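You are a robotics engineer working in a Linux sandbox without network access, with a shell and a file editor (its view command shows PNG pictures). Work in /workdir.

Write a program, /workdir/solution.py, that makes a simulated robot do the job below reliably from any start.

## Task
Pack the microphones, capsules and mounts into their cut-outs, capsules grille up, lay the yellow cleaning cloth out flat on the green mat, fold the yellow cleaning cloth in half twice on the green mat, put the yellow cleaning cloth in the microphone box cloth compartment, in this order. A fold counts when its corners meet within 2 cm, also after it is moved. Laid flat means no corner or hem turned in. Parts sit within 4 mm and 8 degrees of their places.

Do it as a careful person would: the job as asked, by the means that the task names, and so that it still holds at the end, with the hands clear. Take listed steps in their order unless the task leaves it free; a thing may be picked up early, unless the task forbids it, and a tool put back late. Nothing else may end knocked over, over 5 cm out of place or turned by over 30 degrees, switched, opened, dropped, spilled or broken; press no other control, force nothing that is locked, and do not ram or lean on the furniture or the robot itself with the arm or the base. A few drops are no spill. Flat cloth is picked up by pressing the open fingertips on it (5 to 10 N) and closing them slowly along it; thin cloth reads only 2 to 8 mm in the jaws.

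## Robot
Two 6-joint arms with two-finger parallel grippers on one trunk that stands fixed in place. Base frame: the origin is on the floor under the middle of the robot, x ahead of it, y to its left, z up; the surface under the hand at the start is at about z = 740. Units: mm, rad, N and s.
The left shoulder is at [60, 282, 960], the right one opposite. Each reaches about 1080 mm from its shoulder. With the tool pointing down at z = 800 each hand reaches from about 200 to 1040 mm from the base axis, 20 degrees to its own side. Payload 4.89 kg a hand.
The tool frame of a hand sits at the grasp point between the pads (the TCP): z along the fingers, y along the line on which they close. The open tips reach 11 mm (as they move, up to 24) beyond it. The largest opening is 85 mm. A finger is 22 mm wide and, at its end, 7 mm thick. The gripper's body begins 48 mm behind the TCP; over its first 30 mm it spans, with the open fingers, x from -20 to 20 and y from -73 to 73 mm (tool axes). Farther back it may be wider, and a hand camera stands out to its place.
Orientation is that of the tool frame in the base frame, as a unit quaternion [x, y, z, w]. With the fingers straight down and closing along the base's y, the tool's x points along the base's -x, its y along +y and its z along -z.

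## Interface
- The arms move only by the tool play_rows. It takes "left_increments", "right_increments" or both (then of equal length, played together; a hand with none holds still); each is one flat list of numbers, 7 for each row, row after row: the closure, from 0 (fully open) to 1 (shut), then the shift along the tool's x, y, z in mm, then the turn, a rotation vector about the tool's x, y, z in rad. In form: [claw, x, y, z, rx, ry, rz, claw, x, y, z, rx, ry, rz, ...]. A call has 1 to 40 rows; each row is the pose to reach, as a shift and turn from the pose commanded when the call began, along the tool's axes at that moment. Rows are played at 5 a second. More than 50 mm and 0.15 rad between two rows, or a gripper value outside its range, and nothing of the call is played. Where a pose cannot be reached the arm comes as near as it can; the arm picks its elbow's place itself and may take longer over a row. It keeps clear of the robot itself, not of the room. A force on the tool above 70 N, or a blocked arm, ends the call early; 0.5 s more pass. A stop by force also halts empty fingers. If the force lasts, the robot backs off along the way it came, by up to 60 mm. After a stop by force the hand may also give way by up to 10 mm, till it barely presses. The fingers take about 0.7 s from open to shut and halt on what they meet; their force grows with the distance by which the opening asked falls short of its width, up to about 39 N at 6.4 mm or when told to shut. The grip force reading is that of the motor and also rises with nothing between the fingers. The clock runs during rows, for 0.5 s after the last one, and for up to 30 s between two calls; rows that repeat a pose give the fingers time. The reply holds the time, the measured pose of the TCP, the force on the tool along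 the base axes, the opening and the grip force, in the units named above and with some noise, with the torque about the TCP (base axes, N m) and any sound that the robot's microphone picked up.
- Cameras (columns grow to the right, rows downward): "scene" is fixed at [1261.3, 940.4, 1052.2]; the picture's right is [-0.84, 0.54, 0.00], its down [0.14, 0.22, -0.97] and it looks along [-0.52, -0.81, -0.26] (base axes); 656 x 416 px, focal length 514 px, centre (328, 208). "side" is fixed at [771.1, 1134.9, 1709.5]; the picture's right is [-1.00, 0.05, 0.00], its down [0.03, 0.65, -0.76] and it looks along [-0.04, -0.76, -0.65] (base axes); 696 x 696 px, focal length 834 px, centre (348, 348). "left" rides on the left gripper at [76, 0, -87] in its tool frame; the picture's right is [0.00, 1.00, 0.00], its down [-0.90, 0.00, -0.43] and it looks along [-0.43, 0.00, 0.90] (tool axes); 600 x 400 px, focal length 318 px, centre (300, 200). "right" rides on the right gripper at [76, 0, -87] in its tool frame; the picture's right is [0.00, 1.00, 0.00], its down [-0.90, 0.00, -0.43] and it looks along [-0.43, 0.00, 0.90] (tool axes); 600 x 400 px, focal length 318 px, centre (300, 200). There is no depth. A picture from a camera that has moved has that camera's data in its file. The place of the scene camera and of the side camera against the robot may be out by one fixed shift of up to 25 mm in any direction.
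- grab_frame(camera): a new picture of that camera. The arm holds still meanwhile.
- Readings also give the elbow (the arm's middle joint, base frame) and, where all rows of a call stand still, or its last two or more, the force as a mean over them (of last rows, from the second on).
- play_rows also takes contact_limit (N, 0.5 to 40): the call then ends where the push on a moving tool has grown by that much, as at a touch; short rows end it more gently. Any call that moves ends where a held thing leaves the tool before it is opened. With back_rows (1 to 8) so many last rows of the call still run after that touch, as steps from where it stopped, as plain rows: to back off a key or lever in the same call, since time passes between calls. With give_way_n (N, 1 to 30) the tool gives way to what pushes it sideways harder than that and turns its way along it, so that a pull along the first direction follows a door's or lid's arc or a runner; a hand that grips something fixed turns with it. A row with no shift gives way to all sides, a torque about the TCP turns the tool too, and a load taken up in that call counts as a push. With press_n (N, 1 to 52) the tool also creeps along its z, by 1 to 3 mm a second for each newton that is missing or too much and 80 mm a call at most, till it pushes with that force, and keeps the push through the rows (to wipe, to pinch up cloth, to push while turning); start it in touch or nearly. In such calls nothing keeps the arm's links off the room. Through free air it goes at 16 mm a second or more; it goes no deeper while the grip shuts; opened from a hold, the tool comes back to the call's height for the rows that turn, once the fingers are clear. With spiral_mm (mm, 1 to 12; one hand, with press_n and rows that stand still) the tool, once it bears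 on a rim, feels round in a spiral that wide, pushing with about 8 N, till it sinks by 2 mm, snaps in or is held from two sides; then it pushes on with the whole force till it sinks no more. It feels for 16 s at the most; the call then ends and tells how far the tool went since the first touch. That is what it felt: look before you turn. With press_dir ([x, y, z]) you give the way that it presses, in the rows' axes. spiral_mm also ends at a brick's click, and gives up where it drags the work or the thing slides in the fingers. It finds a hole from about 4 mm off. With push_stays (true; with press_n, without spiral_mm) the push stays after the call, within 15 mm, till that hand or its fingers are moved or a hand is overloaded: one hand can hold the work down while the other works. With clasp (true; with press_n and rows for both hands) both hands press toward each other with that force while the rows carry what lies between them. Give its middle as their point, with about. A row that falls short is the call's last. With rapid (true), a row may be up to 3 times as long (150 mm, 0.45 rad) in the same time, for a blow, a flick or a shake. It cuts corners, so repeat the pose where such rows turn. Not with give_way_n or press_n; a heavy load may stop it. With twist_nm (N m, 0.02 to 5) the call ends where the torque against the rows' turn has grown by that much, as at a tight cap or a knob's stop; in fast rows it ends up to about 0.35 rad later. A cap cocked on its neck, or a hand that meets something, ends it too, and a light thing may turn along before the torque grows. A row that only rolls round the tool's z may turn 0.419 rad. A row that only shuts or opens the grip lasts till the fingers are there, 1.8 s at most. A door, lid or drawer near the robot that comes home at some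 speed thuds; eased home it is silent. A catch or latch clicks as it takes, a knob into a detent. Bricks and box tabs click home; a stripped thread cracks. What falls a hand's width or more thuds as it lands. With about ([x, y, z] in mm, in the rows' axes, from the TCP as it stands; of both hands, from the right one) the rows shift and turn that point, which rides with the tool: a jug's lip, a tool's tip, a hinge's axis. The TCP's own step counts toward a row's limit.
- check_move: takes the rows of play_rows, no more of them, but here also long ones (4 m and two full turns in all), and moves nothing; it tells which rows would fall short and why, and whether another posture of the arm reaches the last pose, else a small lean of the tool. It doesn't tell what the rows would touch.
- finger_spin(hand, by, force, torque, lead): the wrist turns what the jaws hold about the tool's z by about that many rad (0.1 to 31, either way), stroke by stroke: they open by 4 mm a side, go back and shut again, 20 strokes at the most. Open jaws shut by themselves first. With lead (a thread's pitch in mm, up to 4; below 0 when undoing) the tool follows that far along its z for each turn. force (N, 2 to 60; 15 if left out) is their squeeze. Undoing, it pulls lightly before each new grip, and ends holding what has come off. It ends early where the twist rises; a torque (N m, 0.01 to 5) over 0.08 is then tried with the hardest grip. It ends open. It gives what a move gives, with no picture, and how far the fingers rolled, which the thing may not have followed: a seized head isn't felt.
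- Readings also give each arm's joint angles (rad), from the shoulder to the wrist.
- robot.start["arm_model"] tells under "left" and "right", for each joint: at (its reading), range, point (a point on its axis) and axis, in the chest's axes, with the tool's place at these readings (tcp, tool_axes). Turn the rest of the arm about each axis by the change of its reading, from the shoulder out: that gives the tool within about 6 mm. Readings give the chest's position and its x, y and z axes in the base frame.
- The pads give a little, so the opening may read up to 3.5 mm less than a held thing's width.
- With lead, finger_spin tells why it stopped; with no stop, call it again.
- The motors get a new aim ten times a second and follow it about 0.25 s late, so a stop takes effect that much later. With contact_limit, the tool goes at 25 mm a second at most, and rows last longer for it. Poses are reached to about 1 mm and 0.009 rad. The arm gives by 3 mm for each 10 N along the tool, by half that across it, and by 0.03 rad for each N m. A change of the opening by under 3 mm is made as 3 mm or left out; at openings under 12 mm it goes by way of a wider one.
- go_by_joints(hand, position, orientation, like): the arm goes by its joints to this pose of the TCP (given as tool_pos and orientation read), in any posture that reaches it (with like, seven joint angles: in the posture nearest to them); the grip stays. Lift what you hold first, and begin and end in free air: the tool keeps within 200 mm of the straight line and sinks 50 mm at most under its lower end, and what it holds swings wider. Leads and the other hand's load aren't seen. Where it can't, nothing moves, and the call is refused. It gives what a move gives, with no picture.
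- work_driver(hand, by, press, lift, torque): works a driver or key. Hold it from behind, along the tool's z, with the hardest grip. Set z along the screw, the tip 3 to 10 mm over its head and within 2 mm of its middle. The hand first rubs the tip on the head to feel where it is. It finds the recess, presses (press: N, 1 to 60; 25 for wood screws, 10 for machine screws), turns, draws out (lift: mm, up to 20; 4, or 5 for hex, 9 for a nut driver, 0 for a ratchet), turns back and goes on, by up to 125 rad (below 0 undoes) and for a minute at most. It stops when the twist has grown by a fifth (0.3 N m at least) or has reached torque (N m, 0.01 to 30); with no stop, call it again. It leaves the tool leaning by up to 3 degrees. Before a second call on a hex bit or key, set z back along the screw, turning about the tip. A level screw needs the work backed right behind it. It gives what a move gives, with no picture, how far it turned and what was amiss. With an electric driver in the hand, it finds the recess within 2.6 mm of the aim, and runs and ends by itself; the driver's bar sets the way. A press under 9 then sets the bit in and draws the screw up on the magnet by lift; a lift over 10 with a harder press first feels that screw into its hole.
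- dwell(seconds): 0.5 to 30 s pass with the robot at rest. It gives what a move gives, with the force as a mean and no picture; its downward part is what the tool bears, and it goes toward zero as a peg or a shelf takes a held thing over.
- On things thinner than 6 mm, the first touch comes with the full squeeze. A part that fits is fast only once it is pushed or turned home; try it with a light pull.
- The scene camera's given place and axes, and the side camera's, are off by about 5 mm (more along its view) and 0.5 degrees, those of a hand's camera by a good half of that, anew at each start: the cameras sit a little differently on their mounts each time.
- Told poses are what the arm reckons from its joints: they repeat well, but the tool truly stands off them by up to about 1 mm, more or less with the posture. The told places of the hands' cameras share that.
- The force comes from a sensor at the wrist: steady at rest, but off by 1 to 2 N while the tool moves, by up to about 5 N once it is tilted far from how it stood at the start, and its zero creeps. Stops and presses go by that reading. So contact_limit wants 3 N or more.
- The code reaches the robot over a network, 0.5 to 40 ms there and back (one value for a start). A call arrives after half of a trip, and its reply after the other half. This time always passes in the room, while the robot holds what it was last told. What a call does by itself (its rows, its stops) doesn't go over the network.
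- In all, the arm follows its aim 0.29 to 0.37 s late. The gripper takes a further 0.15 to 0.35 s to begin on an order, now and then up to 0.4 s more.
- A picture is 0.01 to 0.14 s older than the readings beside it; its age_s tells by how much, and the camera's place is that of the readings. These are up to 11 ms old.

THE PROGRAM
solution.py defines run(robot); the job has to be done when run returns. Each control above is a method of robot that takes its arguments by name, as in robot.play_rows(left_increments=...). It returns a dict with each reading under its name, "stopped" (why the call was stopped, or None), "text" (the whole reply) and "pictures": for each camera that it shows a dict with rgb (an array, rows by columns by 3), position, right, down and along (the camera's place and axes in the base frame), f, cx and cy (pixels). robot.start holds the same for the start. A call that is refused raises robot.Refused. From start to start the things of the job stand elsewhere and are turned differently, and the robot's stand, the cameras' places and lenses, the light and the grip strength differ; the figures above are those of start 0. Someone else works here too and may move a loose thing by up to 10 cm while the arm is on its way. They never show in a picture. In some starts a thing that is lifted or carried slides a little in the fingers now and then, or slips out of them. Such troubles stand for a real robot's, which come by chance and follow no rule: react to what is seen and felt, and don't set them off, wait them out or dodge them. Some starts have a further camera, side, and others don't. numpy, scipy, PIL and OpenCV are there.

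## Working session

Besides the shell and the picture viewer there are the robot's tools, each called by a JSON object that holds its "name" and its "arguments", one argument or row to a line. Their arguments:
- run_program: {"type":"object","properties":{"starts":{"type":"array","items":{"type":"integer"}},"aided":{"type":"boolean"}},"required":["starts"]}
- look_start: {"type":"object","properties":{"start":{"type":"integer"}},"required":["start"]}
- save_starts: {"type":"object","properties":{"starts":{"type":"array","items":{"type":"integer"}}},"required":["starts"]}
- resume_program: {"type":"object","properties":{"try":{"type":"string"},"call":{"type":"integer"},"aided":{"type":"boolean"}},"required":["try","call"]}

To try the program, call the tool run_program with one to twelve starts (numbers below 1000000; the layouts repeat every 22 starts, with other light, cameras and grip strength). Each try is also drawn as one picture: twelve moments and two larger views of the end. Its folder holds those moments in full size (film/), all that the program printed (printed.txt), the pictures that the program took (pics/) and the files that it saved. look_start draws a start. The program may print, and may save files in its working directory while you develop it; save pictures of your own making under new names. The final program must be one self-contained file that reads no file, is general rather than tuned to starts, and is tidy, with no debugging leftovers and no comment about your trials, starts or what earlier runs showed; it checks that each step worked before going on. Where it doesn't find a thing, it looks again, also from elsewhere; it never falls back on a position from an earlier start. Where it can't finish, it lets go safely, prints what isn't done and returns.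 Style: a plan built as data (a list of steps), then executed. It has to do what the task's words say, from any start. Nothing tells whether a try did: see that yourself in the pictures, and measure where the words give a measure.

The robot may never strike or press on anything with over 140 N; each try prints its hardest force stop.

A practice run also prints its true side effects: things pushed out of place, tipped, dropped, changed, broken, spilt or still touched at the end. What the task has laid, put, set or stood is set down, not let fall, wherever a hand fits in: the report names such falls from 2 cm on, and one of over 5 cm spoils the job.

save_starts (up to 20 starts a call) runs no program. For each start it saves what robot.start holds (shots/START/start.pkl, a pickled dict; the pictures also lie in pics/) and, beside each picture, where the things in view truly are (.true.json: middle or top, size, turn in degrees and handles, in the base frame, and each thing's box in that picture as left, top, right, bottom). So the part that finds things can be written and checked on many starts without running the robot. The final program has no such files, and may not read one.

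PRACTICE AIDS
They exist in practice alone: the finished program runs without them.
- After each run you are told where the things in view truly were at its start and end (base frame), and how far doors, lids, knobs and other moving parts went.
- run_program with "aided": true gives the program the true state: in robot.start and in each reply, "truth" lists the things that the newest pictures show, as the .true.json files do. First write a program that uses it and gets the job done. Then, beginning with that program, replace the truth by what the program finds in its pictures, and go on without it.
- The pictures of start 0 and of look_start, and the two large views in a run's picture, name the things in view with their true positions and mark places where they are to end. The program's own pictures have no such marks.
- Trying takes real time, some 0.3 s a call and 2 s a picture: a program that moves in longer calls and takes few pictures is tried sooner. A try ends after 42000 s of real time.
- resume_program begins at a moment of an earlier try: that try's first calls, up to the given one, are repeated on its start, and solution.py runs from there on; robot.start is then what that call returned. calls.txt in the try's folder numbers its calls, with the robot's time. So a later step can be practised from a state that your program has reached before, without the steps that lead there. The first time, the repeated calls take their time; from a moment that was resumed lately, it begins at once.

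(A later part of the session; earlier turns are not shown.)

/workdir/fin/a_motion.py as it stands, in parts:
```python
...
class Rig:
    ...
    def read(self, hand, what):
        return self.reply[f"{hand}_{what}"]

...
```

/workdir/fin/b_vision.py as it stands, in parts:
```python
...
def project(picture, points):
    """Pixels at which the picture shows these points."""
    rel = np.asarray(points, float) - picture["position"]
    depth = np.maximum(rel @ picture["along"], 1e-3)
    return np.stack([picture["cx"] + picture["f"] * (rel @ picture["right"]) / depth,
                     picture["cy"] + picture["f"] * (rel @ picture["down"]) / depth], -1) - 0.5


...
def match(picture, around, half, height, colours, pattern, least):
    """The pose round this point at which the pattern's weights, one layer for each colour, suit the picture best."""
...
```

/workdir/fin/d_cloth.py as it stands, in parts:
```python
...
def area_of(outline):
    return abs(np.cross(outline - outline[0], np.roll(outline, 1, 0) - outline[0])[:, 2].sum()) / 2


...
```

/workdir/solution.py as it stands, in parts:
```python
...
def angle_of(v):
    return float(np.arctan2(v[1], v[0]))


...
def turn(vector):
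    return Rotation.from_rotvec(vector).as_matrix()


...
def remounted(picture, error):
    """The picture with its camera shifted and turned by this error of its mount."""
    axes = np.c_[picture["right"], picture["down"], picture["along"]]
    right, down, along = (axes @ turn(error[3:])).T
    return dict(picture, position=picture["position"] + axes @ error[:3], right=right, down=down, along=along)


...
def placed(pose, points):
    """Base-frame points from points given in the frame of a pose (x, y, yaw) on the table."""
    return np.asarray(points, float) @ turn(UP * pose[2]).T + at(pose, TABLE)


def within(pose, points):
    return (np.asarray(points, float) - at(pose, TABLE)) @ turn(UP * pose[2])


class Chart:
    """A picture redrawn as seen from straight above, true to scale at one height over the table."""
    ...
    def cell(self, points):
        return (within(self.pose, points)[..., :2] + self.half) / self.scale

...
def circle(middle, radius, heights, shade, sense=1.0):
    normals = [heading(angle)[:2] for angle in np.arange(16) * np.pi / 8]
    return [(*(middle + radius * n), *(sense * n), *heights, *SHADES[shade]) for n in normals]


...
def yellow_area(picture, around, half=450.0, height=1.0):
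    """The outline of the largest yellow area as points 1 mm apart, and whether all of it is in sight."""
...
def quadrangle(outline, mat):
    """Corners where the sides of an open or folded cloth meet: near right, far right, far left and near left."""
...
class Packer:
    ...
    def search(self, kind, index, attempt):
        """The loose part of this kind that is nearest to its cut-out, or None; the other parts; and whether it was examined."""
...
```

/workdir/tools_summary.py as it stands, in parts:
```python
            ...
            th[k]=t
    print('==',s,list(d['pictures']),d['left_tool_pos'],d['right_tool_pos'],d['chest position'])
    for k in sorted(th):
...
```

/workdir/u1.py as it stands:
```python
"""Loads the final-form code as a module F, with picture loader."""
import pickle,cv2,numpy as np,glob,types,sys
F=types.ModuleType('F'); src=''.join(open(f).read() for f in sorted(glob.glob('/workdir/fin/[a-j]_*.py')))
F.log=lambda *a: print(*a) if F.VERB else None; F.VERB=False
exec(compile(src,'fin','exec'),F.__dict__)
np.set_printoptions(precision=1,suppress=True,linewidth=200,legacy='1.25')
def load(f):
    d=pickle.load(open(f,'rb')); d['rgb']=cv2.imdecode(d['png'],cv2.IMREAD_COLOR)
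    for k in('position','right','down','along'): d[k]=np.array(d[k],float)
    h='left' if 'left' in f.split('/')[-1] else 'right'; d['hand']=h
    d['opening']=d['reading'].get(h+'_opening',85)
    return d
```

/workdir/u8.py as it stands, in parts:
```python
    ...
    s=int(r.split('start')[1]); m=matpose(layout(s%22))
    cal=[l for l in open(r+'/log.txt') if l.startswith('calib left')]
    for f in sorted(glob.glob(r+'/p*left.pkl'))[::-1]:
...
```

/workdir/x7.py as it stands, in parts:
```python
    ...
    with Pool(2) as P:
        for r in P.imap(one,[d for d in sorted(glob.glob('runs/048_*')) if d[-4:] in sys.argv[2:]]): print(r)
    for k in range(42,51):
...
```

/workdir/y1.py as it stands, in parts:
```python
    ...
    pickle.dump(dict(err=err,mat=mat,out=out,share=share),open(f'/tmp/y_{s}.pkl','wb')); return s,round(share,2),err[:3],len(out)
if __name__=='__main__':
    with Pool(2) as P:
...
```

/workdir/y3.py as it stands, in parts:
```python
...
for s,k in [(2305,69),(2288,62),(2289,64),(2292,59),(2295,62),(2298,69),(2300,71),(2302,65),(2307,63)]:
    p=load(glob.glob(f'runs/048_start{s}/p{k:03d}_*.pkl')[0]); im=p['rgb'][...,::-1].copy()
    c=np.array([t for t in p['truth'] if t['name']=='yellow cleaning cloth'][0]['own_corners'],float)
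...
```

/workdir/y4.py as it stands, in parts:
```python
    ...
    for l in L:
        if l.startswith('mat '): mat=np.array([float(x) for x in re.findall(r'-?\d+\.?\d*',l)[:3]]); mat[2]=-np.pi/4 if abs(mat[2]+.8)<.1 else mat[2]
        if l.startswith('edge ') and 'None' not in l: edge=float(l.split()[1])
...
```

View /workdir/v/a.jpg

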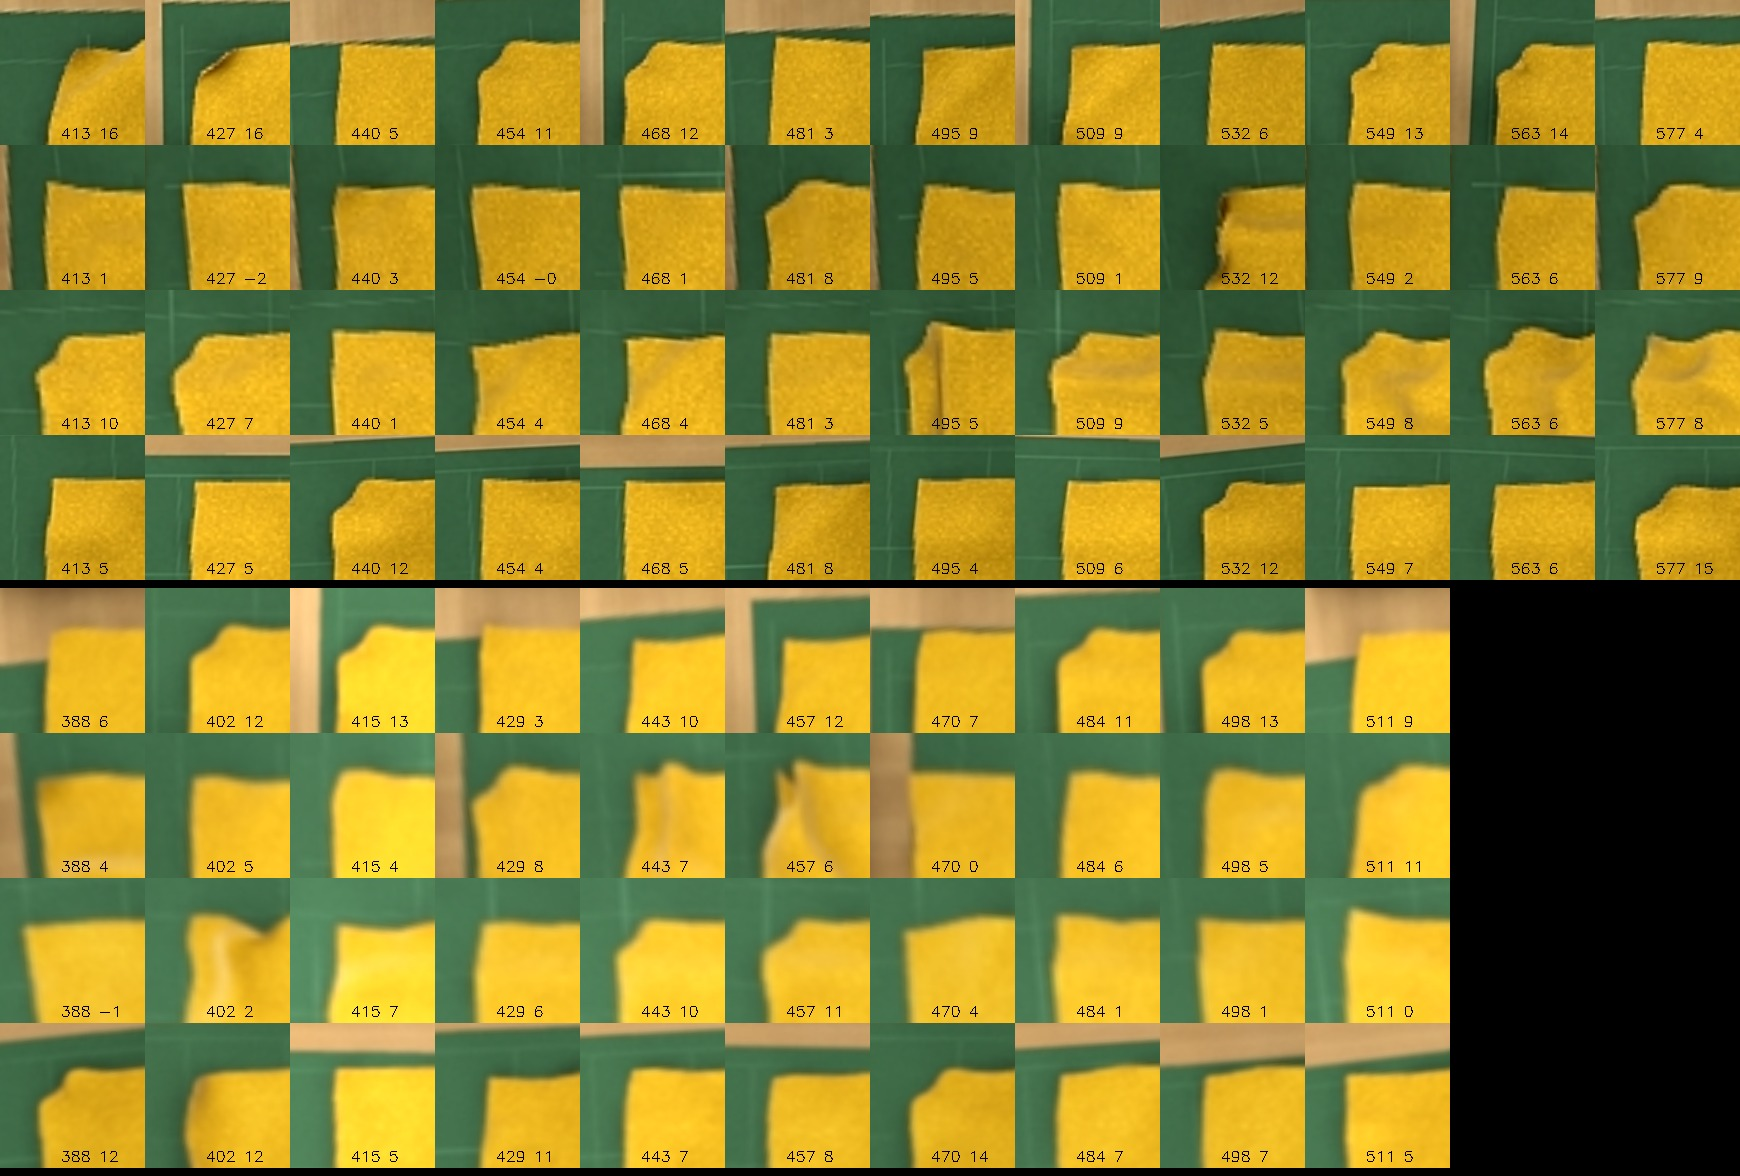

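```bash
cd /workdir && ls -d runs/04[0-8]_* | sed 's/_start.*//' | uniq -c; cat > y6.py <<'E'
from u1 import *
import re
for d in sorted(glob.glob(f'runs/{sys.argv[1]}_*')):
    try: L=open(d+'/log.txt').read().split('\n')
    except OSError: continue
    print(d[5:]); row=None
    for l in L:
        if l.startswith('STAGE'):
            if row: print(row); row=None
            s=eval(l[6:])
            if s['name']=='look' and s.get('area',0)>.85:
                c=np.array(s['true']); q=np.array(s['quad']); D=np.linalg.norm(c[None,:,:2]-q[:,None],axis=2); idx=D.argmin(1)
                row=f"  p{s['pic']} a{s['area']:.2f} "+' '.join(f"{'ABCD'[i]}{D[k,i]:3.0f}/{c[i,2]:.0f}({s['gaps'][k]:2.0f})" for k,i in enumerate(idx))
        elif row and l.startswith('SPREAD'):
            m=re.match(r'SPREAD (\S+) (\S+) (.*)',l); h=eval(m[3]); row+=f" | s{m[1]} t{m[2]} "+' '.join('ABCD'[np.linalg.norm(c[:,:2]-p[0],axis=1).argmin()]+f'{p[2]:+d}' for p in h)
        elif row and l.startswith(('LOST','DRAW','STEP fold the')): row+=' | '+l[:14]
        elif row and l.startswith('PINCH') and l[6]!='0': row+=' re'
    if row: print(row)
E
python3 y6.py 048
```

```text
      1 runs/040
     10 runs/041
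     12 runs/042
      1 runs/043
      1 runs/044
     12 runs/045
      1 runs/046
      1 runs/047
     12 runs/048
048_start2288
  p44 a1.01 C  2/2( 2) D  9/1( 5) A  2/1( 2) B  6/1( 6) | s1 t33 A-22 D-45
  p45 a1.01 C  4/1( 6) D 17/1(13) A 29/1(11) B  9/1( 9) | s1 t85 D+45 C-45
  p46 a1.01 B  9/1(10) C  0/1( 1) D  9/1( 0) A 10/1( 9) | s1 t0 D+22 C-45
  p47 a1.01 B  8/1( 8) C  4/1( 4) D 10/1( 8) A  8/1( 9) | s1 t93 C+45 B-45
  p48 a1.02 A 10/1( 9) B  4/1( 5) C  4/2( 1) D 10/1(10) | s1 t-2 C+45 B-45
  p49 a1.01 A 11/1(11) B  2/1( 0) C  3/1( 2) D 10/1(11) | s1 t88 B+45 A-45
  p50 a1.03 D  6/1( 6) A  3/1( 2) B  3/1( 2) C  2/3( 2) | STEP fold the 
048_start2289
  p48 a0.88 B 68/1(21) C 78/1(-0) D  6/3( 6) A  9/1( 6) | s1 t0 D+45 C+0
  p49 a1.00 B 30/11(19) C 63/1( 4) D  4/5( 2) A  3/1( 5) | s-1 t-4 A-45 B+45
  p50 a0.89 B  9/12( 4) C 32/1( 9) D 10/5(-1) A  4/1( 2) | s1 t98 C+45 B-45 re
  p51 a0.92 A  9/1( 8) B 16/7(-5) C 39/1( 7) D 12/3( 8) | s1 t83 B+45 A-45
  p52 a1.01 D  5/5( 4) A  6/2( 1) B  9/10( 5) C  8/2( 7) | STEP fold the 
048_start2291
048_start2292
  p45 a1.00 C  9/1( 4) D  8/2( 6) A  3/1( 2) B  4/1( 1) | s1 t82 D+45 C-45
  p46 a1.02 B  5/1( 5) C  2/1( 0) D  9/1( 5) A  3/1( 2) | STEP fold the 
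048_start2294
  p51 a0.97 D  9/3( 1) A  8/1( 9) B 65/2(24) C  6/1( 6) | s1 t91 A+45 D-45
  p52 a1.03 C  5/1( 4) D  1/2(-1) A  7/1( 5) B  8/1( 7) | STEP fold the 
  p64 a0.94 D 17/1( 8) C  3/1( 5) B 10/4( 6) A  8/10( 9) | s1 t89 C+45 D-45
  p65 a1.01 A  8/7( 6) D 23/1(11) C  8/3( 4) B  8/4( 7) | s1 t84 D+45 A-45 re
  p66 a0.99 B 10/4( 9) A  1/18(-3) D 25/0(14) C 11/2( 9) | s1 t84 A+45 B-45 re
  p67 a1.00 C  7/2( 6) B  4/3(-1) A  2/1( 4) D  8/1( 9) | s1 t86 B+22 C-45
  p68 a1.03 D  9/1( 7) C  3/1( 3) B  6/7( 4) A  4/1( 5) | STEP fold the 
  p72 a0.94 B  9/3( 9) A 12/1(11) D 34/6( 1) C  3/1( 1) | s1 t85 A+22 B-45 | LOST stopped i
048_start2295
  p46 a0.98 C  8/5( 8) D  2/1( 4) A 11/8( 7) B 11/1(11) | s1 t83 D+45 C-45
  p47 a1.02 B  7/1( 9) C  2/1( 2) D  7/6( 2) A  4/5( 4) | STEP fold the 
  p50 a1.02 B 12/9( 9) C  3/3( 1) D 10/6( 4) A  4/8( 5) | STEP fold the 
048_start2298
  p53 a0.98 B 16/13(13) C 41/1( 8) D 18/11(10) A  2/1( 3) | s1 t-1 D+45 C-22
  p54 a0.98 B 13/13(11) C 35/1( 2) D 16/12( 6) A  1/1( 3) | s1 t89 C+45 B-45
  p55 a0.96 A  3/1( 5) B  7/8( 3) C 62/5(26) D 12/12(10) | s1 t85 B+45 A-45
  p56 a1.00 D 10/6( 7) A  8/1( 6) B  8/1( 6) C  8/2( 8) | s1 t90 A+45 D-45
  p57 a1.02 C  8/1( 7) D  3/1( 2) A  7/1( 5) B  4/7( 5) | STEP fold the 
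048_start2300
  p49 a0.87 D 51/1(11) A 25/5(18) B 47/1(15) C  8/1( 8) | s1 t94 A+45 D-45
  p50 a0.90 C 31/1( 4) D 26/1( 9) A 12/6( 8) B  3/2( 4) | s1 t75 D+22 C-45 re
  p51 a0.86 B  8/2( 4) C 32/19( 4) D 50/4(30) A  3/3( 4) | s1 t81 C+22 B-45
  p53 a1.00 D 16/12(12) A  5/1( 6) B 24/1( 5) C  3/1( 5) | s1 t-4 B+45 A-22 re
  p54 a0.95 D 17/13(14) A 31/1(13) B  7/1(-2) C  6/1( 8) | s1 t98 A+45 D-45
  p55 a1.00 C  6/1( 4) D  8/10( 3) A 16/1( 7) B  7/5( 8) | s1 t88 D+45 C-45
  p56 a1.02 B  9/2( 7) C  6/3( 3) D  4/10( 1) A  9/1(10) | s1 t91 C+45 B-45
  p57 a1.01 A 13/1(12) B 30/1(15) C  4/1( 3) D  8/9( 7) | s1 t-3 C+45 B-22
  p58 a1.01 A 10/1(10) B  7/4( 1) C  3/1( 3) D  5/7( 5) | s1 t89 B+45 A-45
  p59 a1.02 D 10/7( 5) A  5/1( 4) B  6/11( 4) C  2/1( 4) | STEP fold the 
048_start2302
  p45 a1.03 C  5/1( 4) D  6/1( 2) A  2/1( 2) B  7/1( 8) | s1 t87 D+22 C-45
  p46 a1.02 B  8/1( 8) C  6/1( 3) D  7/1( 5) A  4/1( 5) | s1 t90 C+45 B-45
  p47 a1.02 A  4/1( 4) B 10/1(10) C  5/1( 3) D  8/1( 9) | s1 t84 B+45 A-45
  p48 a1.02 D 10/1( 8) A  5/1( 2) B  8/1(10) C  6/1( 7) | s1 t89 A+45 D-45
  p49 a1.02 C  6/1( 5) D 18/1(16) A  5/1( 5) B  6/1( 8) | s1 t80 D+45 C-45
  p50 a1.02 B  7/1( 8) C  6/1( 4) D 17/1(16) A  3/1( 6) | s1 t91 C+45 B-45 re
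  p51 a1.02 A  5/1( 5) B  9/1( 7) C  8/3( 4) D 13/7(12) | s1 t88 B+45 A-45
  p52 a1.02 D 12/7(11) A  9/1( 1) B  7/4( 4) C  8/1( 7) | s1 t-3 B+22 A-22 re
  p53 a1.03 D 12/6( 9) A  9/1( 5) B  4/5( 1) C  4/1( 5) | STEP fold the 
048_start2305
  p47 a0.96 B 18/1( 8) C 15/1(16) D 48/1(20) A  4/2( 6) | s1 t91 C+45 B-45
  p48 a1.01 A  6/1( 4) B  9/1( 7) C  5/1( 8) D 19/9(14) | s1 t85 B+45 A-45
  p49 a1.02 D 21/9(12) A  4/1( 3) B  5/6( 4) C  7/1( 6) | s1 t-3 B+22 A-45
  p50 a1.01 D 20/9(13) A  8/1( 1) B 11/2(13) C  6/1( 6) | s1 t91 A+45 D-45
  p51 a1.01 C  5/1( 4) D 17/10(10) A  1/1( 3) B 10/3(10) | s1 t86 D+45 C-45
  p52 a1.02 B  8/5( 8) C  4/1( 3) D 11/9( 9) A  3/1( 5) | s1 t94 C+45 B-45
  p53 a1.02 A  6/1( 5) B 14/6(11) C  3/1( 5) D 14/8(14) | s1 t86 B+22 A-45
  p54 a1.01 D 16/9(12) A  6/1( 4) B  6/7( 7) C  3/1( 5) | s1 t-3 B+45 A-45
  p55 a0.91 D 12/9(10) A  6/1( 4) B 32/1(-7) C 28/23( 6) | s1 t95 A+22 D-45
  p56 a1.01 C  6/1( 5) D  6/9( 1) A  5/2( 5) B  8/6( 8) | s1 t86 D+45 C-45
  p57 a1.02 B 11/8( 9) C 10/1( 6) D  1/9(-0) A  7/2( 8) | STEP fold the 
048_start2307
  p49 a0.97 A  7/1( 8) B 81/1(29) C  9/1( 9) D  8/1( 4) | s-1 t5 D-45 A+45
  p50 a1.00 A  6/8( 6) B  8/11( 3) C  8/1( 8) D 14/1(12) | s1 t92 B+45 A-45
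  p51 a1.03 D  5/3( 5) A  6/1( 5) B  4/4( 2) C  6/1( 7) | STEP fold the 
048_start2308
  p51 a0.94 B  1/1( 0) C 20/2( 3) D  6/1( 2) A  8/1( 7) | s1 t87 C+45 B-45
  p52 a0.99 A  6/1( 7) B  3/1( 2) C  6/1(-3) D  8/1( 8) | s1 t90 B+45 A-45
  p53 a1.01 D  6/1( 7) A  4/3( 0) B  3/1( 2) C  8/1( 8) | s1 t90 A+45 D-45
  p54 a1.02 C  6/1( 7) D  8/1( 8) A  5/1(-1) B 10/1( 8) | s1 t87 D+45 C-45
  p55 a0.97 B  8/1( 6) C 20/3(-6) D 14/1( 5) A  9/1( 9) | s1 t87 C+45 B-45
  p56 a0.99 A  7/1( 8) B 11/1(13) C 21/1( 6) D  8/1( 6) | s1 t86 B+45 A-45
  p57 a1.00 D  4/1( 5) A  4/1( 3) B 11/1( 9) C 20/1( 6) | s1 t89 A+45 D-45
  p58 a0.98 C 13/1( 2) D  3/1( 2) A  6/1( 5) B 14/1(11) | s1 t81 D+45 C-45
  p59 a0.99 B  8/1( 8) C 20/1(-2) D 15/1( 3) A  7/1( 6) | s1 t90 C+45 B-45
  p60 a0.97 A  6/1( 6) B 10/1( 7) C 23/1( 7) D  8/1( 6) | s1 t89 B+45 A-45
  p61 a0.97 D  5/1( 5) A  5/1(-2) B 16/6( 9) C 17/1( 7) | s1 t88 A+45 D-45
  p62 a0.99 C 17/2( 1) D 12/1(10) A  8/1( 5) B 15/11(11) | s1 t84 D+22 C-45
  p63 a1.00 B  9/10( 8) C 21/1( 4) D 12/1( 5) A  5/1( 5) | s1 t-1 D+45 C-45
  p64 a0.99 B  5/13( 4) C 15/1(-1) D  8/1( 4) A  7/1( 7) | s1 t91 C+45 B-45 | LOST stopped i
  p65 a1.00 A  4/1( 6) B  7/5( 4) C 22/5( 4) D  9/1( 8) | s1 t91 B+45 A-45
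  p66 a0.97 D  6/1( 7) A  1/1(-1) B 15/1( 8) C 20/1( 8) | s1 t91 A+45 D-45
  p67 a1.01 C 16/1( 0) D 13/1(17) A  5/1( 5) B 11/10( 8) | s1 t85 D+45 C-45
```

```bash
cd /workdir && ls *.py | tr '\n' ' ' | cut -c1-1500; echo; tail -25 runs/045_start2267/solution.py | cut -c1-220; cat > y7.py <<'E'
from u1 import *
import re
def width(o,c,depth=7):
    d=(o-c.point)@c.out; near=o[d>d.max()-depth]; return np.ptp(near@np.cross(F.UP,c.out))
if __name__=='__main__':
  rows=[]
  for d in sorted(glob.glob('runs/048_*')):
    L=open(d+'/log.txt').read().split('\n'); err=np.zeros(6)
    for l in L:
        if l.startswith('calib left'):
            m=re.search(r'\[([^\]]*)\] (\[[^\]]*\])$',l); err=np.r_[[float(x) for x in m[1].split()],np.radians(eval(m[2]))]
        if l.startswith('mat '): mat=np.array([float(x) for x in re.findall(r'-?\d+\.?\d*',l)[:3]]); mat[2]=-np.pi/4
        if l.startswith('STAGE'):
            s=eval(l[6:])
            if s['name']=='look' and s.get('area',0)>.94:
                p=F.remounted(load(f"{d}/p{s['pic']:03d}_left.pkl"),err); o,_=F.yellow_area(p,F.placed(mat,[0,0,0])); q=F.quadrangle(o,mat); T=np.array(s['true'])
                for c in q:
                    tip=o[(o@c.out).argmax()]; D=np.linalg.norm(T[:,:2]-F.within(mat,c.point)[:2],axis=1); i=D.argmin()
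                    behind=(F.within(mat,tip)-T[i])[:2]@(F.turn(-F.UP*mat[2])@c.out)[:2]
                    ch=F.Chart(p,np.r_[(c.point-22*c.out)[:2],F.angle_of(c.out)+3*np.pi/4],36.,1.,.6); im=np.uint8(np.clip(ch.rgb[...,::-1],0,255)).copy()
                    w=width(o,c); cv2.circle(im,tuple(int(v) for v in ch.cell(F.placed(mat,T[i]))),2,(0,0,255),-1)
                    cv2.putText(im,f'w{w:.0f} z{T[i,2]:.0f}',(36,115),0,.5,(0,0,0),1); rows.append((w,behind,T[i,2],c.gap,im))
  rows.sort(key=lambda r:-r[0]); pickle.dump(rows,open('/tmp/rows.pkl','wb'))
  print(len(rows)); print(' '.join(f'{w:.0f}:{b:.0f}/{z:.0f}' for w,b,z,g,_ in rows[:130])); print('rest max behind',max(r[1] for r in rows[130:]))
  ims=[r[-1] for r in rows[:98]]; cv2.imwrite('v/a.jpg',np.vstack([np.hstack(ims[i:i+14]) for i in range(0,98,14)]),[1,92])
E
OMP_NUM_THREADS=1 python3 y7.py
```

```text
cyc.py dv.py exp1.py exp10.py exp11.py exp12.py exp13.py exp14.py exp15.py exp16.py exp17.py exp18.py exp19.py exp2.py exp20.py exp21.py exp22.py exp3.py exp4.py exp5.py exp6.py exp7.py exp8.py exp9.py exph.py exphead.py fake.py fake2.py fake3.py fake4.py fake5.py fake6.py fake7.py fake8.py lastpics.py lay.py m1.py mont.py names.py reach.py show.py solution.py st.py t1.py t10.py t11.py t12.py t13.py t14.py t15.py t16.py t17.py t18.py t19.py t2.py t20.py t21.py t3.py t4.py t5.py t6.py t7.py t8.py t9.py tools_summary.py u1.py u10.py u11.py u12.py u13.py u14.py u15.py u16.py u17.py u18.py u19.py u2.py u20.py u21.py u22.py u23.py u24.py u25.py u26.py u27.py u28.py u29.py u3.py u4.py u5.py u6.py u7.py u8.py u9.py w1.py w10.py w11.py w12.py w13.py w14.py w15.py w2.py w3.py w4.py w5.py w6.py w7.py w8.py w9.py wall.py x1.py x2.py x3.py x4.py x5.py x6.py x7.py xh.py y1.py y2.py y3.py y4.py y5.py y6.py z1.py z2.py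 

def see(scene,height=540.,*a):
    if height>500 and scene.rig.robot.t>WALL[0]: raise KeyboardInterrupt
    o=_see(scene,height,*a); stage(scene,{540:'look',360:'fold1',300:'fold2'}[int(height)],o); return o
Scene.see_cloth=see
_cs=Folder.check_stowed
def cs(f):
    try: _cs(f)
    finally: stage(f.scene,'stowed')
Folder.check_stowed=cs
def peek(f,name,cam='scene'):
    f.rig.picture(cam); c,o,z=truth(f.scene); log('PEEK',name,f.rig.robot.n,c.round().tolist(),'sp',np.linalg.norm(c[:,None]-c,axis=2).max().round(),[within(f.scene.mat,a.tip).round().tolist() for a in f.arms.values()],[
_fo=Folder.follow
def fo(f,ways,step):
    if step==23.: peek(f,'gripped','left')
    r=_fo(f,ways,step)
    if step==23.: peek(f,'laid','left')
    return r
Folder.follow=fo
_run=run
def main(robot): _run(robot)
def run(robot):
    try: main(DevRobot(robot))
    except KeyboardInterrupt: print('out of time')
    except Exception as e: log(traceback.format_exc()); print('EXC',repr(e)[:100])
WALL[0]=900
280
50:49/1 42:0/1 41:0/1 40:7/9 39:29/5 39:12/1 39:5/9 38:8/9 38:7/10 35:0/8 34:-4/1 34:5/11 34:3/9 33:-2/1 32:-29/18 31:-1/1 31:2/1 29:40/2 29:2/9 29:27/1 29:3/13 28:0/1 27:-0/1 27:0/13 27:4/12 27:11/1 26:-0/1 26:-2/1 26:0/13 26:1/1 26:0/1 26:-1/1 26:-2/2 26:1/3 26:0/1 26:2/2 25:1/7 25:0/1 25:-0/1 25:-0/1 25:-1/1 25:0/1 25:-2/1 25:-0/1 25:-0/1 25:13/1 24:17/1 24:-1/1 24:-0/1 24:-0/1 24:1/1 24:11/1 24:4/9 24:1/2 24:0/1 24:-1/1 24:0/4 24:0/1 24:2/1 24:-2/1 24:1/1 24:-1/1 24:3/5 24:-1/1 23:-1/1 23:-1/1 23:-1/1 23:-0/1 23:7/1 23:4/10 23:-0/2 23:-0/1 23:-3/1 23:0/1 23:-0/1 23:-2/1 23:0/7 23:-1/1 23:0/7 23:1/4 23:0/1 23:3/6 23:2/1 23:-0/1 22:-3/1 22:-1/1 22:-2/1 22:-1/1 22:2/2 22:9/1 22:28/1 22:-1/1 22:1/9 22:2/1 22:-2/1 22:1/3 22:1/1 22:3/11 22:2/1 22:2/1 22:-1/1 22:4/11 22:-2/2 22:1/1 22:0/1 22:-1/1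 22:-2/1 22:1/1 22:-0/2 21:1/7 21:-0/10 21:-1/3 21:3/7 21:-0/1 21:-1/1 21:-3/1 21:-1/1 21:0/6 21:0/3 21:4/8 21:3/1 21:-0/1 21:0/1 21:2/12 21:2/6 20:-1/1 20:-1/2 20:1/2 20:0/2 20:5/10
rest max behind 58.029618255694075
```

View /workdir/v/a.jpg

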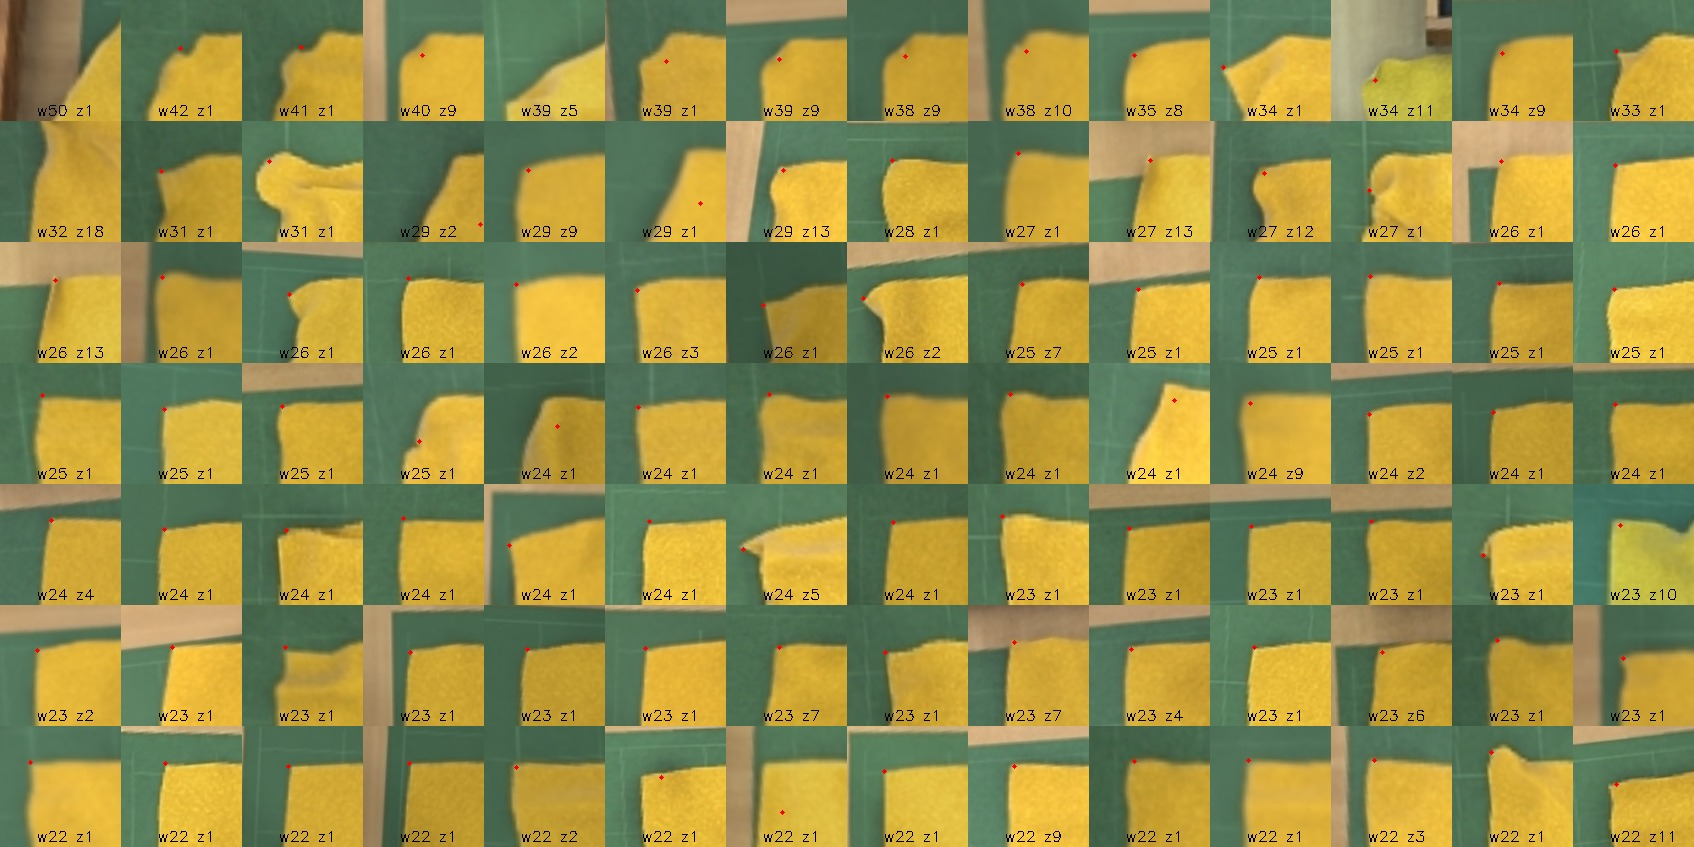

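```bash
cd /workdir && cat > y8.py <<'E'
from u1 import *
from y7 import width
for s in (3302,3303,3305,3306,3308,3309,3311,3313,3316,3318,3320,3321):
    d=pickle.load(open(f'/tmp/y_{s}.pkl','rb')); L=[]
    for n,(k,o,p) in enumerate(d['out']):
        a=F.area_of(o)/292**2
        if a<.985: continue
        q=F.quadrangle(o,d['mat']); tips=np.array([o[(o@c.out).argmax()] for c in q]); pts=F.within(d['mat'],[c.point for c in q])[:,:2]
        w=np.array([width(o,c) for c in q]); fixed=np.array([t+c.out*(12*(x>29)) if x<=29 else c.point-4*c.out for t,c,x in zip(tips,q,w)])
        ang=max(abs(c.angle-np.pi/2) for c in q); off=not((abs(pts)<np.add(F.MAT_HALF,8)).all() and pts[:2,1].mean()<-155)
        L.append(f"{n}:a{a:.3f} s{np.linalg.norm(fixed-np.roll(fixed,1,0),axis=1).min():.0f} g{max([c.gap for c,x in zip(q,w) if x<=29] or [0]):.0f} "+''.join('E' if x>29 else '-' for x in w)+(' ANG' if ang>.09 else '')+(' OFF' if off else ''))
    print(s,' | '.join(L))
E
python3 y8.py
```

```text
3302 6:a1.009 s283 g6 ---E | 7:a1.027 s289 g5 E--- | 8:a1.034 s291 g4 E-E- | 15:a0.998 s282 g10 ---- | 16:a0.986 s274 g10 --E- OFF | 18:a1.010 s277 g11 ---E OFF | 19:a1.019 s287 g2 E--- | 20:a0.995 s278 g3 EE-- | 22:a1.025 s285 g5 ----
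3303 10:a1.019 s273 g12 ---- | 21:a0.994 s267 g8 ---- | 22:a1.008 s274 g6 --E- OFF | 23:a1.011 s287 g6 ----
3305 9:a1.009 s285 g7 ---- | 14:a1.001 s278 g8 ---- | 16:a1.020 s286 g5 ---- OFF | 17:a0.997 s276 g7 ---- ANG | 23:a1.006 s283 g6 ---- | 28:a1.010 s277 g10 ---- | 32:a1.007 s274 g11 ---- | 37:a1.005 s284 g8 ----
3306 7:a1.028 s289 g8 ----
3308 12:a1.010 s272 g7 E-E- | 13:a0.990 s277 g8 E-E- ANG | 14:a1.000 s276 g6 ---E OFF | 15:a1.005 s280 g5 E--E | 16:a1.025 s285 g7 E--- | 17:a1.030 s286 g11 -E-- | 18:a1.019 s276 g10 --E- | 19:a0.991 s262 g12 --E- ANG | 20:a1.018 s287 g7 ---E | 21:a1.023 s281 g7 E--- | 22:a1.032 s288 g7 E--- | 23:a1.003 s282 g9 -E-- OFF | 29:a0.995 s282 g9 -E-- | 30:a1.007 s283 g8 --E- | 31:a1.021 s282 g10 --E- | 32:a1.026 s287 g6 ---E | 33:a1.022 s285 g8 E--- | 34:a1.016 s280 g4 E--- | 36:a1.017 s287 g9 -E--
3309 5:a0.998 s276 g15 ---- | 6:a1.005 s274 g8 --E- ANG | 7:a1.010 s280 g10 ---- | 14:a0.988 s269 g11 ---- | 15:a1.002 s281 g14 ---- | 16:a1.015 s283 g10 ---- | 20:a1.004 s276 g14 ---- | 22:a0.995 s278 g10 --E- | 23:a0.996 s276 g11 ---- | 24:a1.014 s285 g7 ---E | 25:a1.018 s287 g4 E--- | 26:a0.998 s273 g9 EE-- ANG | 27:a0.993 s270 g10 ---- | 28:a1.021 s285 g10 ----
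3311 6:a0.990 s257 g12 ---- | 9:a1.023 s287 g8 -E-- | 10:a1.027 s283 g6 --E- | 11:a0.993 s268 g8 ---- | 17:a1.002 s279 g11 --E- | 18:a0.995 s280 g7 ---E | 19:a1.025 s283 g4 E--- | 20:a1.016 s279 g6 E-E- | 22:a1.010 s284 g8 ---- | 25:a0.986 s277 g9 ---- | 26:a1.020 s282 g8 ----
3313 5:a1.018 s282 g7 ---- | 6:a1.007 s275 g6 -E-- | 7:a1.024 s285 g8 ----
3316 4:a1.021 s289 g5 --E- | 5:a1.014 s288 g4 ---E | 6:a1.030 s287 g5 E--- | 14:a1.001 s273 g18 E--- | 15:a1.004 s280 g6 -E-E | 16:a1.018 s285 g5 E-E- | 17:a1.028 s286 g5 E-E- | 18:a1.024 s289 g5 ---E | 19:a1.022 s287 g4 E--- | 20:a1.031 s289 g5 E--- | 21:a1.030 s289 g8 -E-- | 22:a1.008 s272 g9 --E- | 23:a1.024 s285 g9 --E- | 24:a1.012 s275 g12 ---E | 25:a1.007 s283 g7 E-E- | 26:a1.010 s276 g6 E-E- | 27:a1.011 s284 g4 -EEE | 28:a1.025 s284 g9 E-E-
3318 5:a1.016 s282 g7 --E- | 7:a1.004 s282 g10 ---- | 8:a1.008 s272 g9 ---- | 11:a0.999 s270 g8 ---- | 12:a1.028 s287 g7 ----
3320 7:a1.014 s265 g20 ---- OFF | 8:a0.992 s275 g8 -E-- ANG | 9:a1.006 s281 g8 --E- | 10:a1.005 s276 g12 -E-- | 11:a1.016 s279 g11 ---- | 12:a1.021 s282 g9 ---- | 18:a1.018 s282 g8 ----
3321 8:a1.004 s283 g9 ---- | 9:a1.015 s276 g8 ---- | 10:a1.020 s282 g9 ---- | 11:a1.031 s287 g10 ---- | 12:a1.031 s287 g8 ----
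```

```bash
cd /workdir && cp -r fin old/fin_B && sed -n '/def park_box/,$p' fin/f_pack.py; grep -n "def room_at_box" -A12 fin/c_kit.py; sed -n 1,60p fake2.py | cut -c1-200
```

```text
    def park_box(self):
        self.scene.inspect()
        if self.home is None:
            self.home = self.scene.box
        self.slide_box(self.parking(), 15.0, True)

    def return_box(self):
        if self.home is not None:
            self.slide_box(self.home, 8.0, False)
234:def room_at_box(box, balls):
235-    """The least gap between these balls (x, y, z, radius) and the box's walls or its packed half."""
236-    points, foam = balls[:, :3], np.r_[placed(box, [0, -103, 0])[:2], box[2]]
237-    solids = [(abs(clearance(points, box, np.add(INNER_HALF, 3))) - 3, RIM), (clearance(points, foam, (119, 65)), FLOOR + SIZES["mount"][2])]
238-    return min((np.hypot(np.maximum(aside, 0), np.maximum(points[:, 2] - TABLE - top, 0)) - balls[:, 3]).min() for aside, top in solids)
"""Dry run: kinematic robot, painted world (table, mat, box taken from truth, polygon cloth)."""
import sys,os,runpy,pickle,numpy as np,cv2,dv
from fake import Fake,Rot
from lay import layout
from t7 import matpose
class Fake2(Fake):
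    def __init__(s,n):
        s.start=pickle.load(open(f'/workdir/shots/{n}/start.pkl','rb')); L=layout(n); s.T=[t for v in L.values() for t in v]; s.start['truth']=s.T; s.cur=dict(s.start); s.t=0
        s.mat=matpose(L); b=L['microphone box'][0]; s.box=np.r_[b['centre'][:2],np.radians(b['yaw'])]
        s.poly=np.array([(10,232),(-40,300),(-120,440),(-170,380),(-120,266)],float)
    def grab_frame(s,camera):
        p=dict(s.start['pictures'].get(camera,s.start['pictures']['scene']))
        if camera in('left','right'):
            A=Rot.from_quat(s.cur[camera+'_orientation']).as_matrix()
            p.update(position=s.cur[camera+'_tool_pos']+A@[76,0,-87],right=A[:,1],down=A@dv.unit([-.9,0,-.43]),along=A@dv.unit([-.43,0,.9]))
            w=dv.on_level(p,np.dstack(np.meshgrid(np.arange(600),np.arange(400))),740.); q=dv.within(s.mat,w); x,y=q[...,0],q[...,1]
            im=np.zeros((400,600,3),np.uint8); im[:]=(90,30,30); im[(x>-214)&(x<610)&(y>-655)]=(200,160,115)
            im[(abs(x)<185)&(abs(y)<200)]=(70,115,85); im[(x>90)&(x<300)&(y>-625)&(y<-505)]=(150,20,20)
            im[dv.clearance(w,s.box,dv.BOX_HALF)<0]=(40,50,90)
            M=np.zeros((1200,1200),np.uint8); cv2.fillPoly(M,[(s.poly+600).round().astype(np.int32)],255)
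            im[dv.sample(M,q[...,:2]+600)>127]=(225,180,60); p['rgb']=im
        return {'pictures':{camera:p},'truth':s.T,'stopped':None}
def square(x0,y0,a=295,b=295): return np.array([(x0,y0),(x0+a,y0),(x0+a,y0+b),(x0,y0+b)],float)
if __name__=='__main__':
  for n in sys.argv[1:]:
    f=Fake2(int(n)); os.makedirs('/tmp/f',exist_ok=True); os.chdir('/tmp/f'); os.environ['W']='4'
    src=open('/workdir/solution.py').read(); G={}; exec(compile(src,'/workdir/solution.py','exec'),G)
    J=G['Job2']
    def lb(j): j.box=f.box.copy()
    def cal(j,h): j.errors[h]=np.zeros(6)
    def insp(j,a=0): f.box=j.box; return j.look('left',j.box,340)
    J.locate_box=lb; J.calibrate=cal; J.inspect=insp; J.track_box=lambda j,p:True
    see=J.see_cloth; k=[0]; x0=-110 if n=='15' else -183
    polys=[f.poly,np.array([(x0+150,-205),(x0+260,-60),(x0+200,190),(x0+60,30)],float),square(x0+5,-180,270,280),square(x0,-192,292,292)]
    def see2(j):
        if k[0]<4: f.poly=polys[k[0]]
        k[0]+=1; return see(j)
    J.see_cloth=see2; to=J.turn_over
    def to2(j,g,goals,layers,low=True):
        f.poly=square(x0,-192,146,292) if layers==1 else square(x0,-46 if low else -201,146,146); return to(j,g,goals,layers,low)
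    J.turn_over=to2; J.holds=lambda j,h,l=1:j.arms[h].opening==0
    pr=f.play_rows
    def pr2(**kw):
        if kw.get('contact_limit')==3: kw['left_increments']=kw['left_increments'][:21]; return dict(pr(**kw),stopped='touch')
        return dict(pr(**kw),stopped=None)
    f.play_rows=pr2
    G['run'](f); print(n,'ok',round(f.t)); os.system('grep -E "^(parking|Trace|  File|[A-Za-z]*Error|Halt|fold|no |PINCH|CARRY|SEEN)" /tmp/f/log.txt | sed "s/PINCH 0//;s/([0-9.]*, /(/g;s/left/L/;s/rig
```

```bash
cd /workdir && cat > y9.py <<'E'
from u1 import *
import re
ims=[]
for s,k in [(2305,69),(2288,62),(2289,64),(2292,59),(2295,62),(2298,69),(2300,71),(2302,65),(2307,63)]:
    p=load(glob.glob(f'runs/048_start{s}/p{k:03d}_*.pkl')[0]); im=p['rgb'][...,::-1].copy(); r=p['reading']
    for l in open(f'runs/048_start{s}/log.txt'):
        if l.startswith('calib left'):
            m=re.search(r'\[([^\]]*)\] (\[[^\]]*\])$',l.strip()); err=np.r_[[float(x) for x in m[1].split()],np.radians(eval(m[2]))]
        if l.startswith('mat '): mat=np.array([float(x) for x in re.findall(r'-?\d+\.?\d*',l)[:3]]); mat[2]=-np.pi/4
    p=F.remounted(p,err); ax=F.Rotation.from_quat(r['left_orientation']).as_matrix(); tip=F.within(mat,np.array(r['left_tool_pos'])+24*ax[:,2])
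    im=cv2.resize(im[120:340,170:430],None,fx=2.4,fy=2.4); P=dict(p,position=p['position']+[0,0,float(sys.argv[1])])
    for (x,z),col in (((-25,-18),(0,0,255)),((-15,-15),(255,0,0)),((-7,-22),(0,255,0))):
        pts=F.placed(mat,[(-214+x,tip[1]+y,z) for y in range(0,-45,-5)])
        for q in F.project(P,pts): cv2.circle(im,tuple(int(round(v)) for v in (q-[170,120])*2.4),3,col,-1)
    cv2.putText(im,f'{s}',(5,20),0,.7,(255,255,255),2); ims.append(im)
cv2.imwrite('v/a.jpg',np.vstack([np.hstack(ims[i:i+3]) for i in range(0,6,3)]),[1,88])
E
python3 y9.py 12
```

```text
(no output)
```

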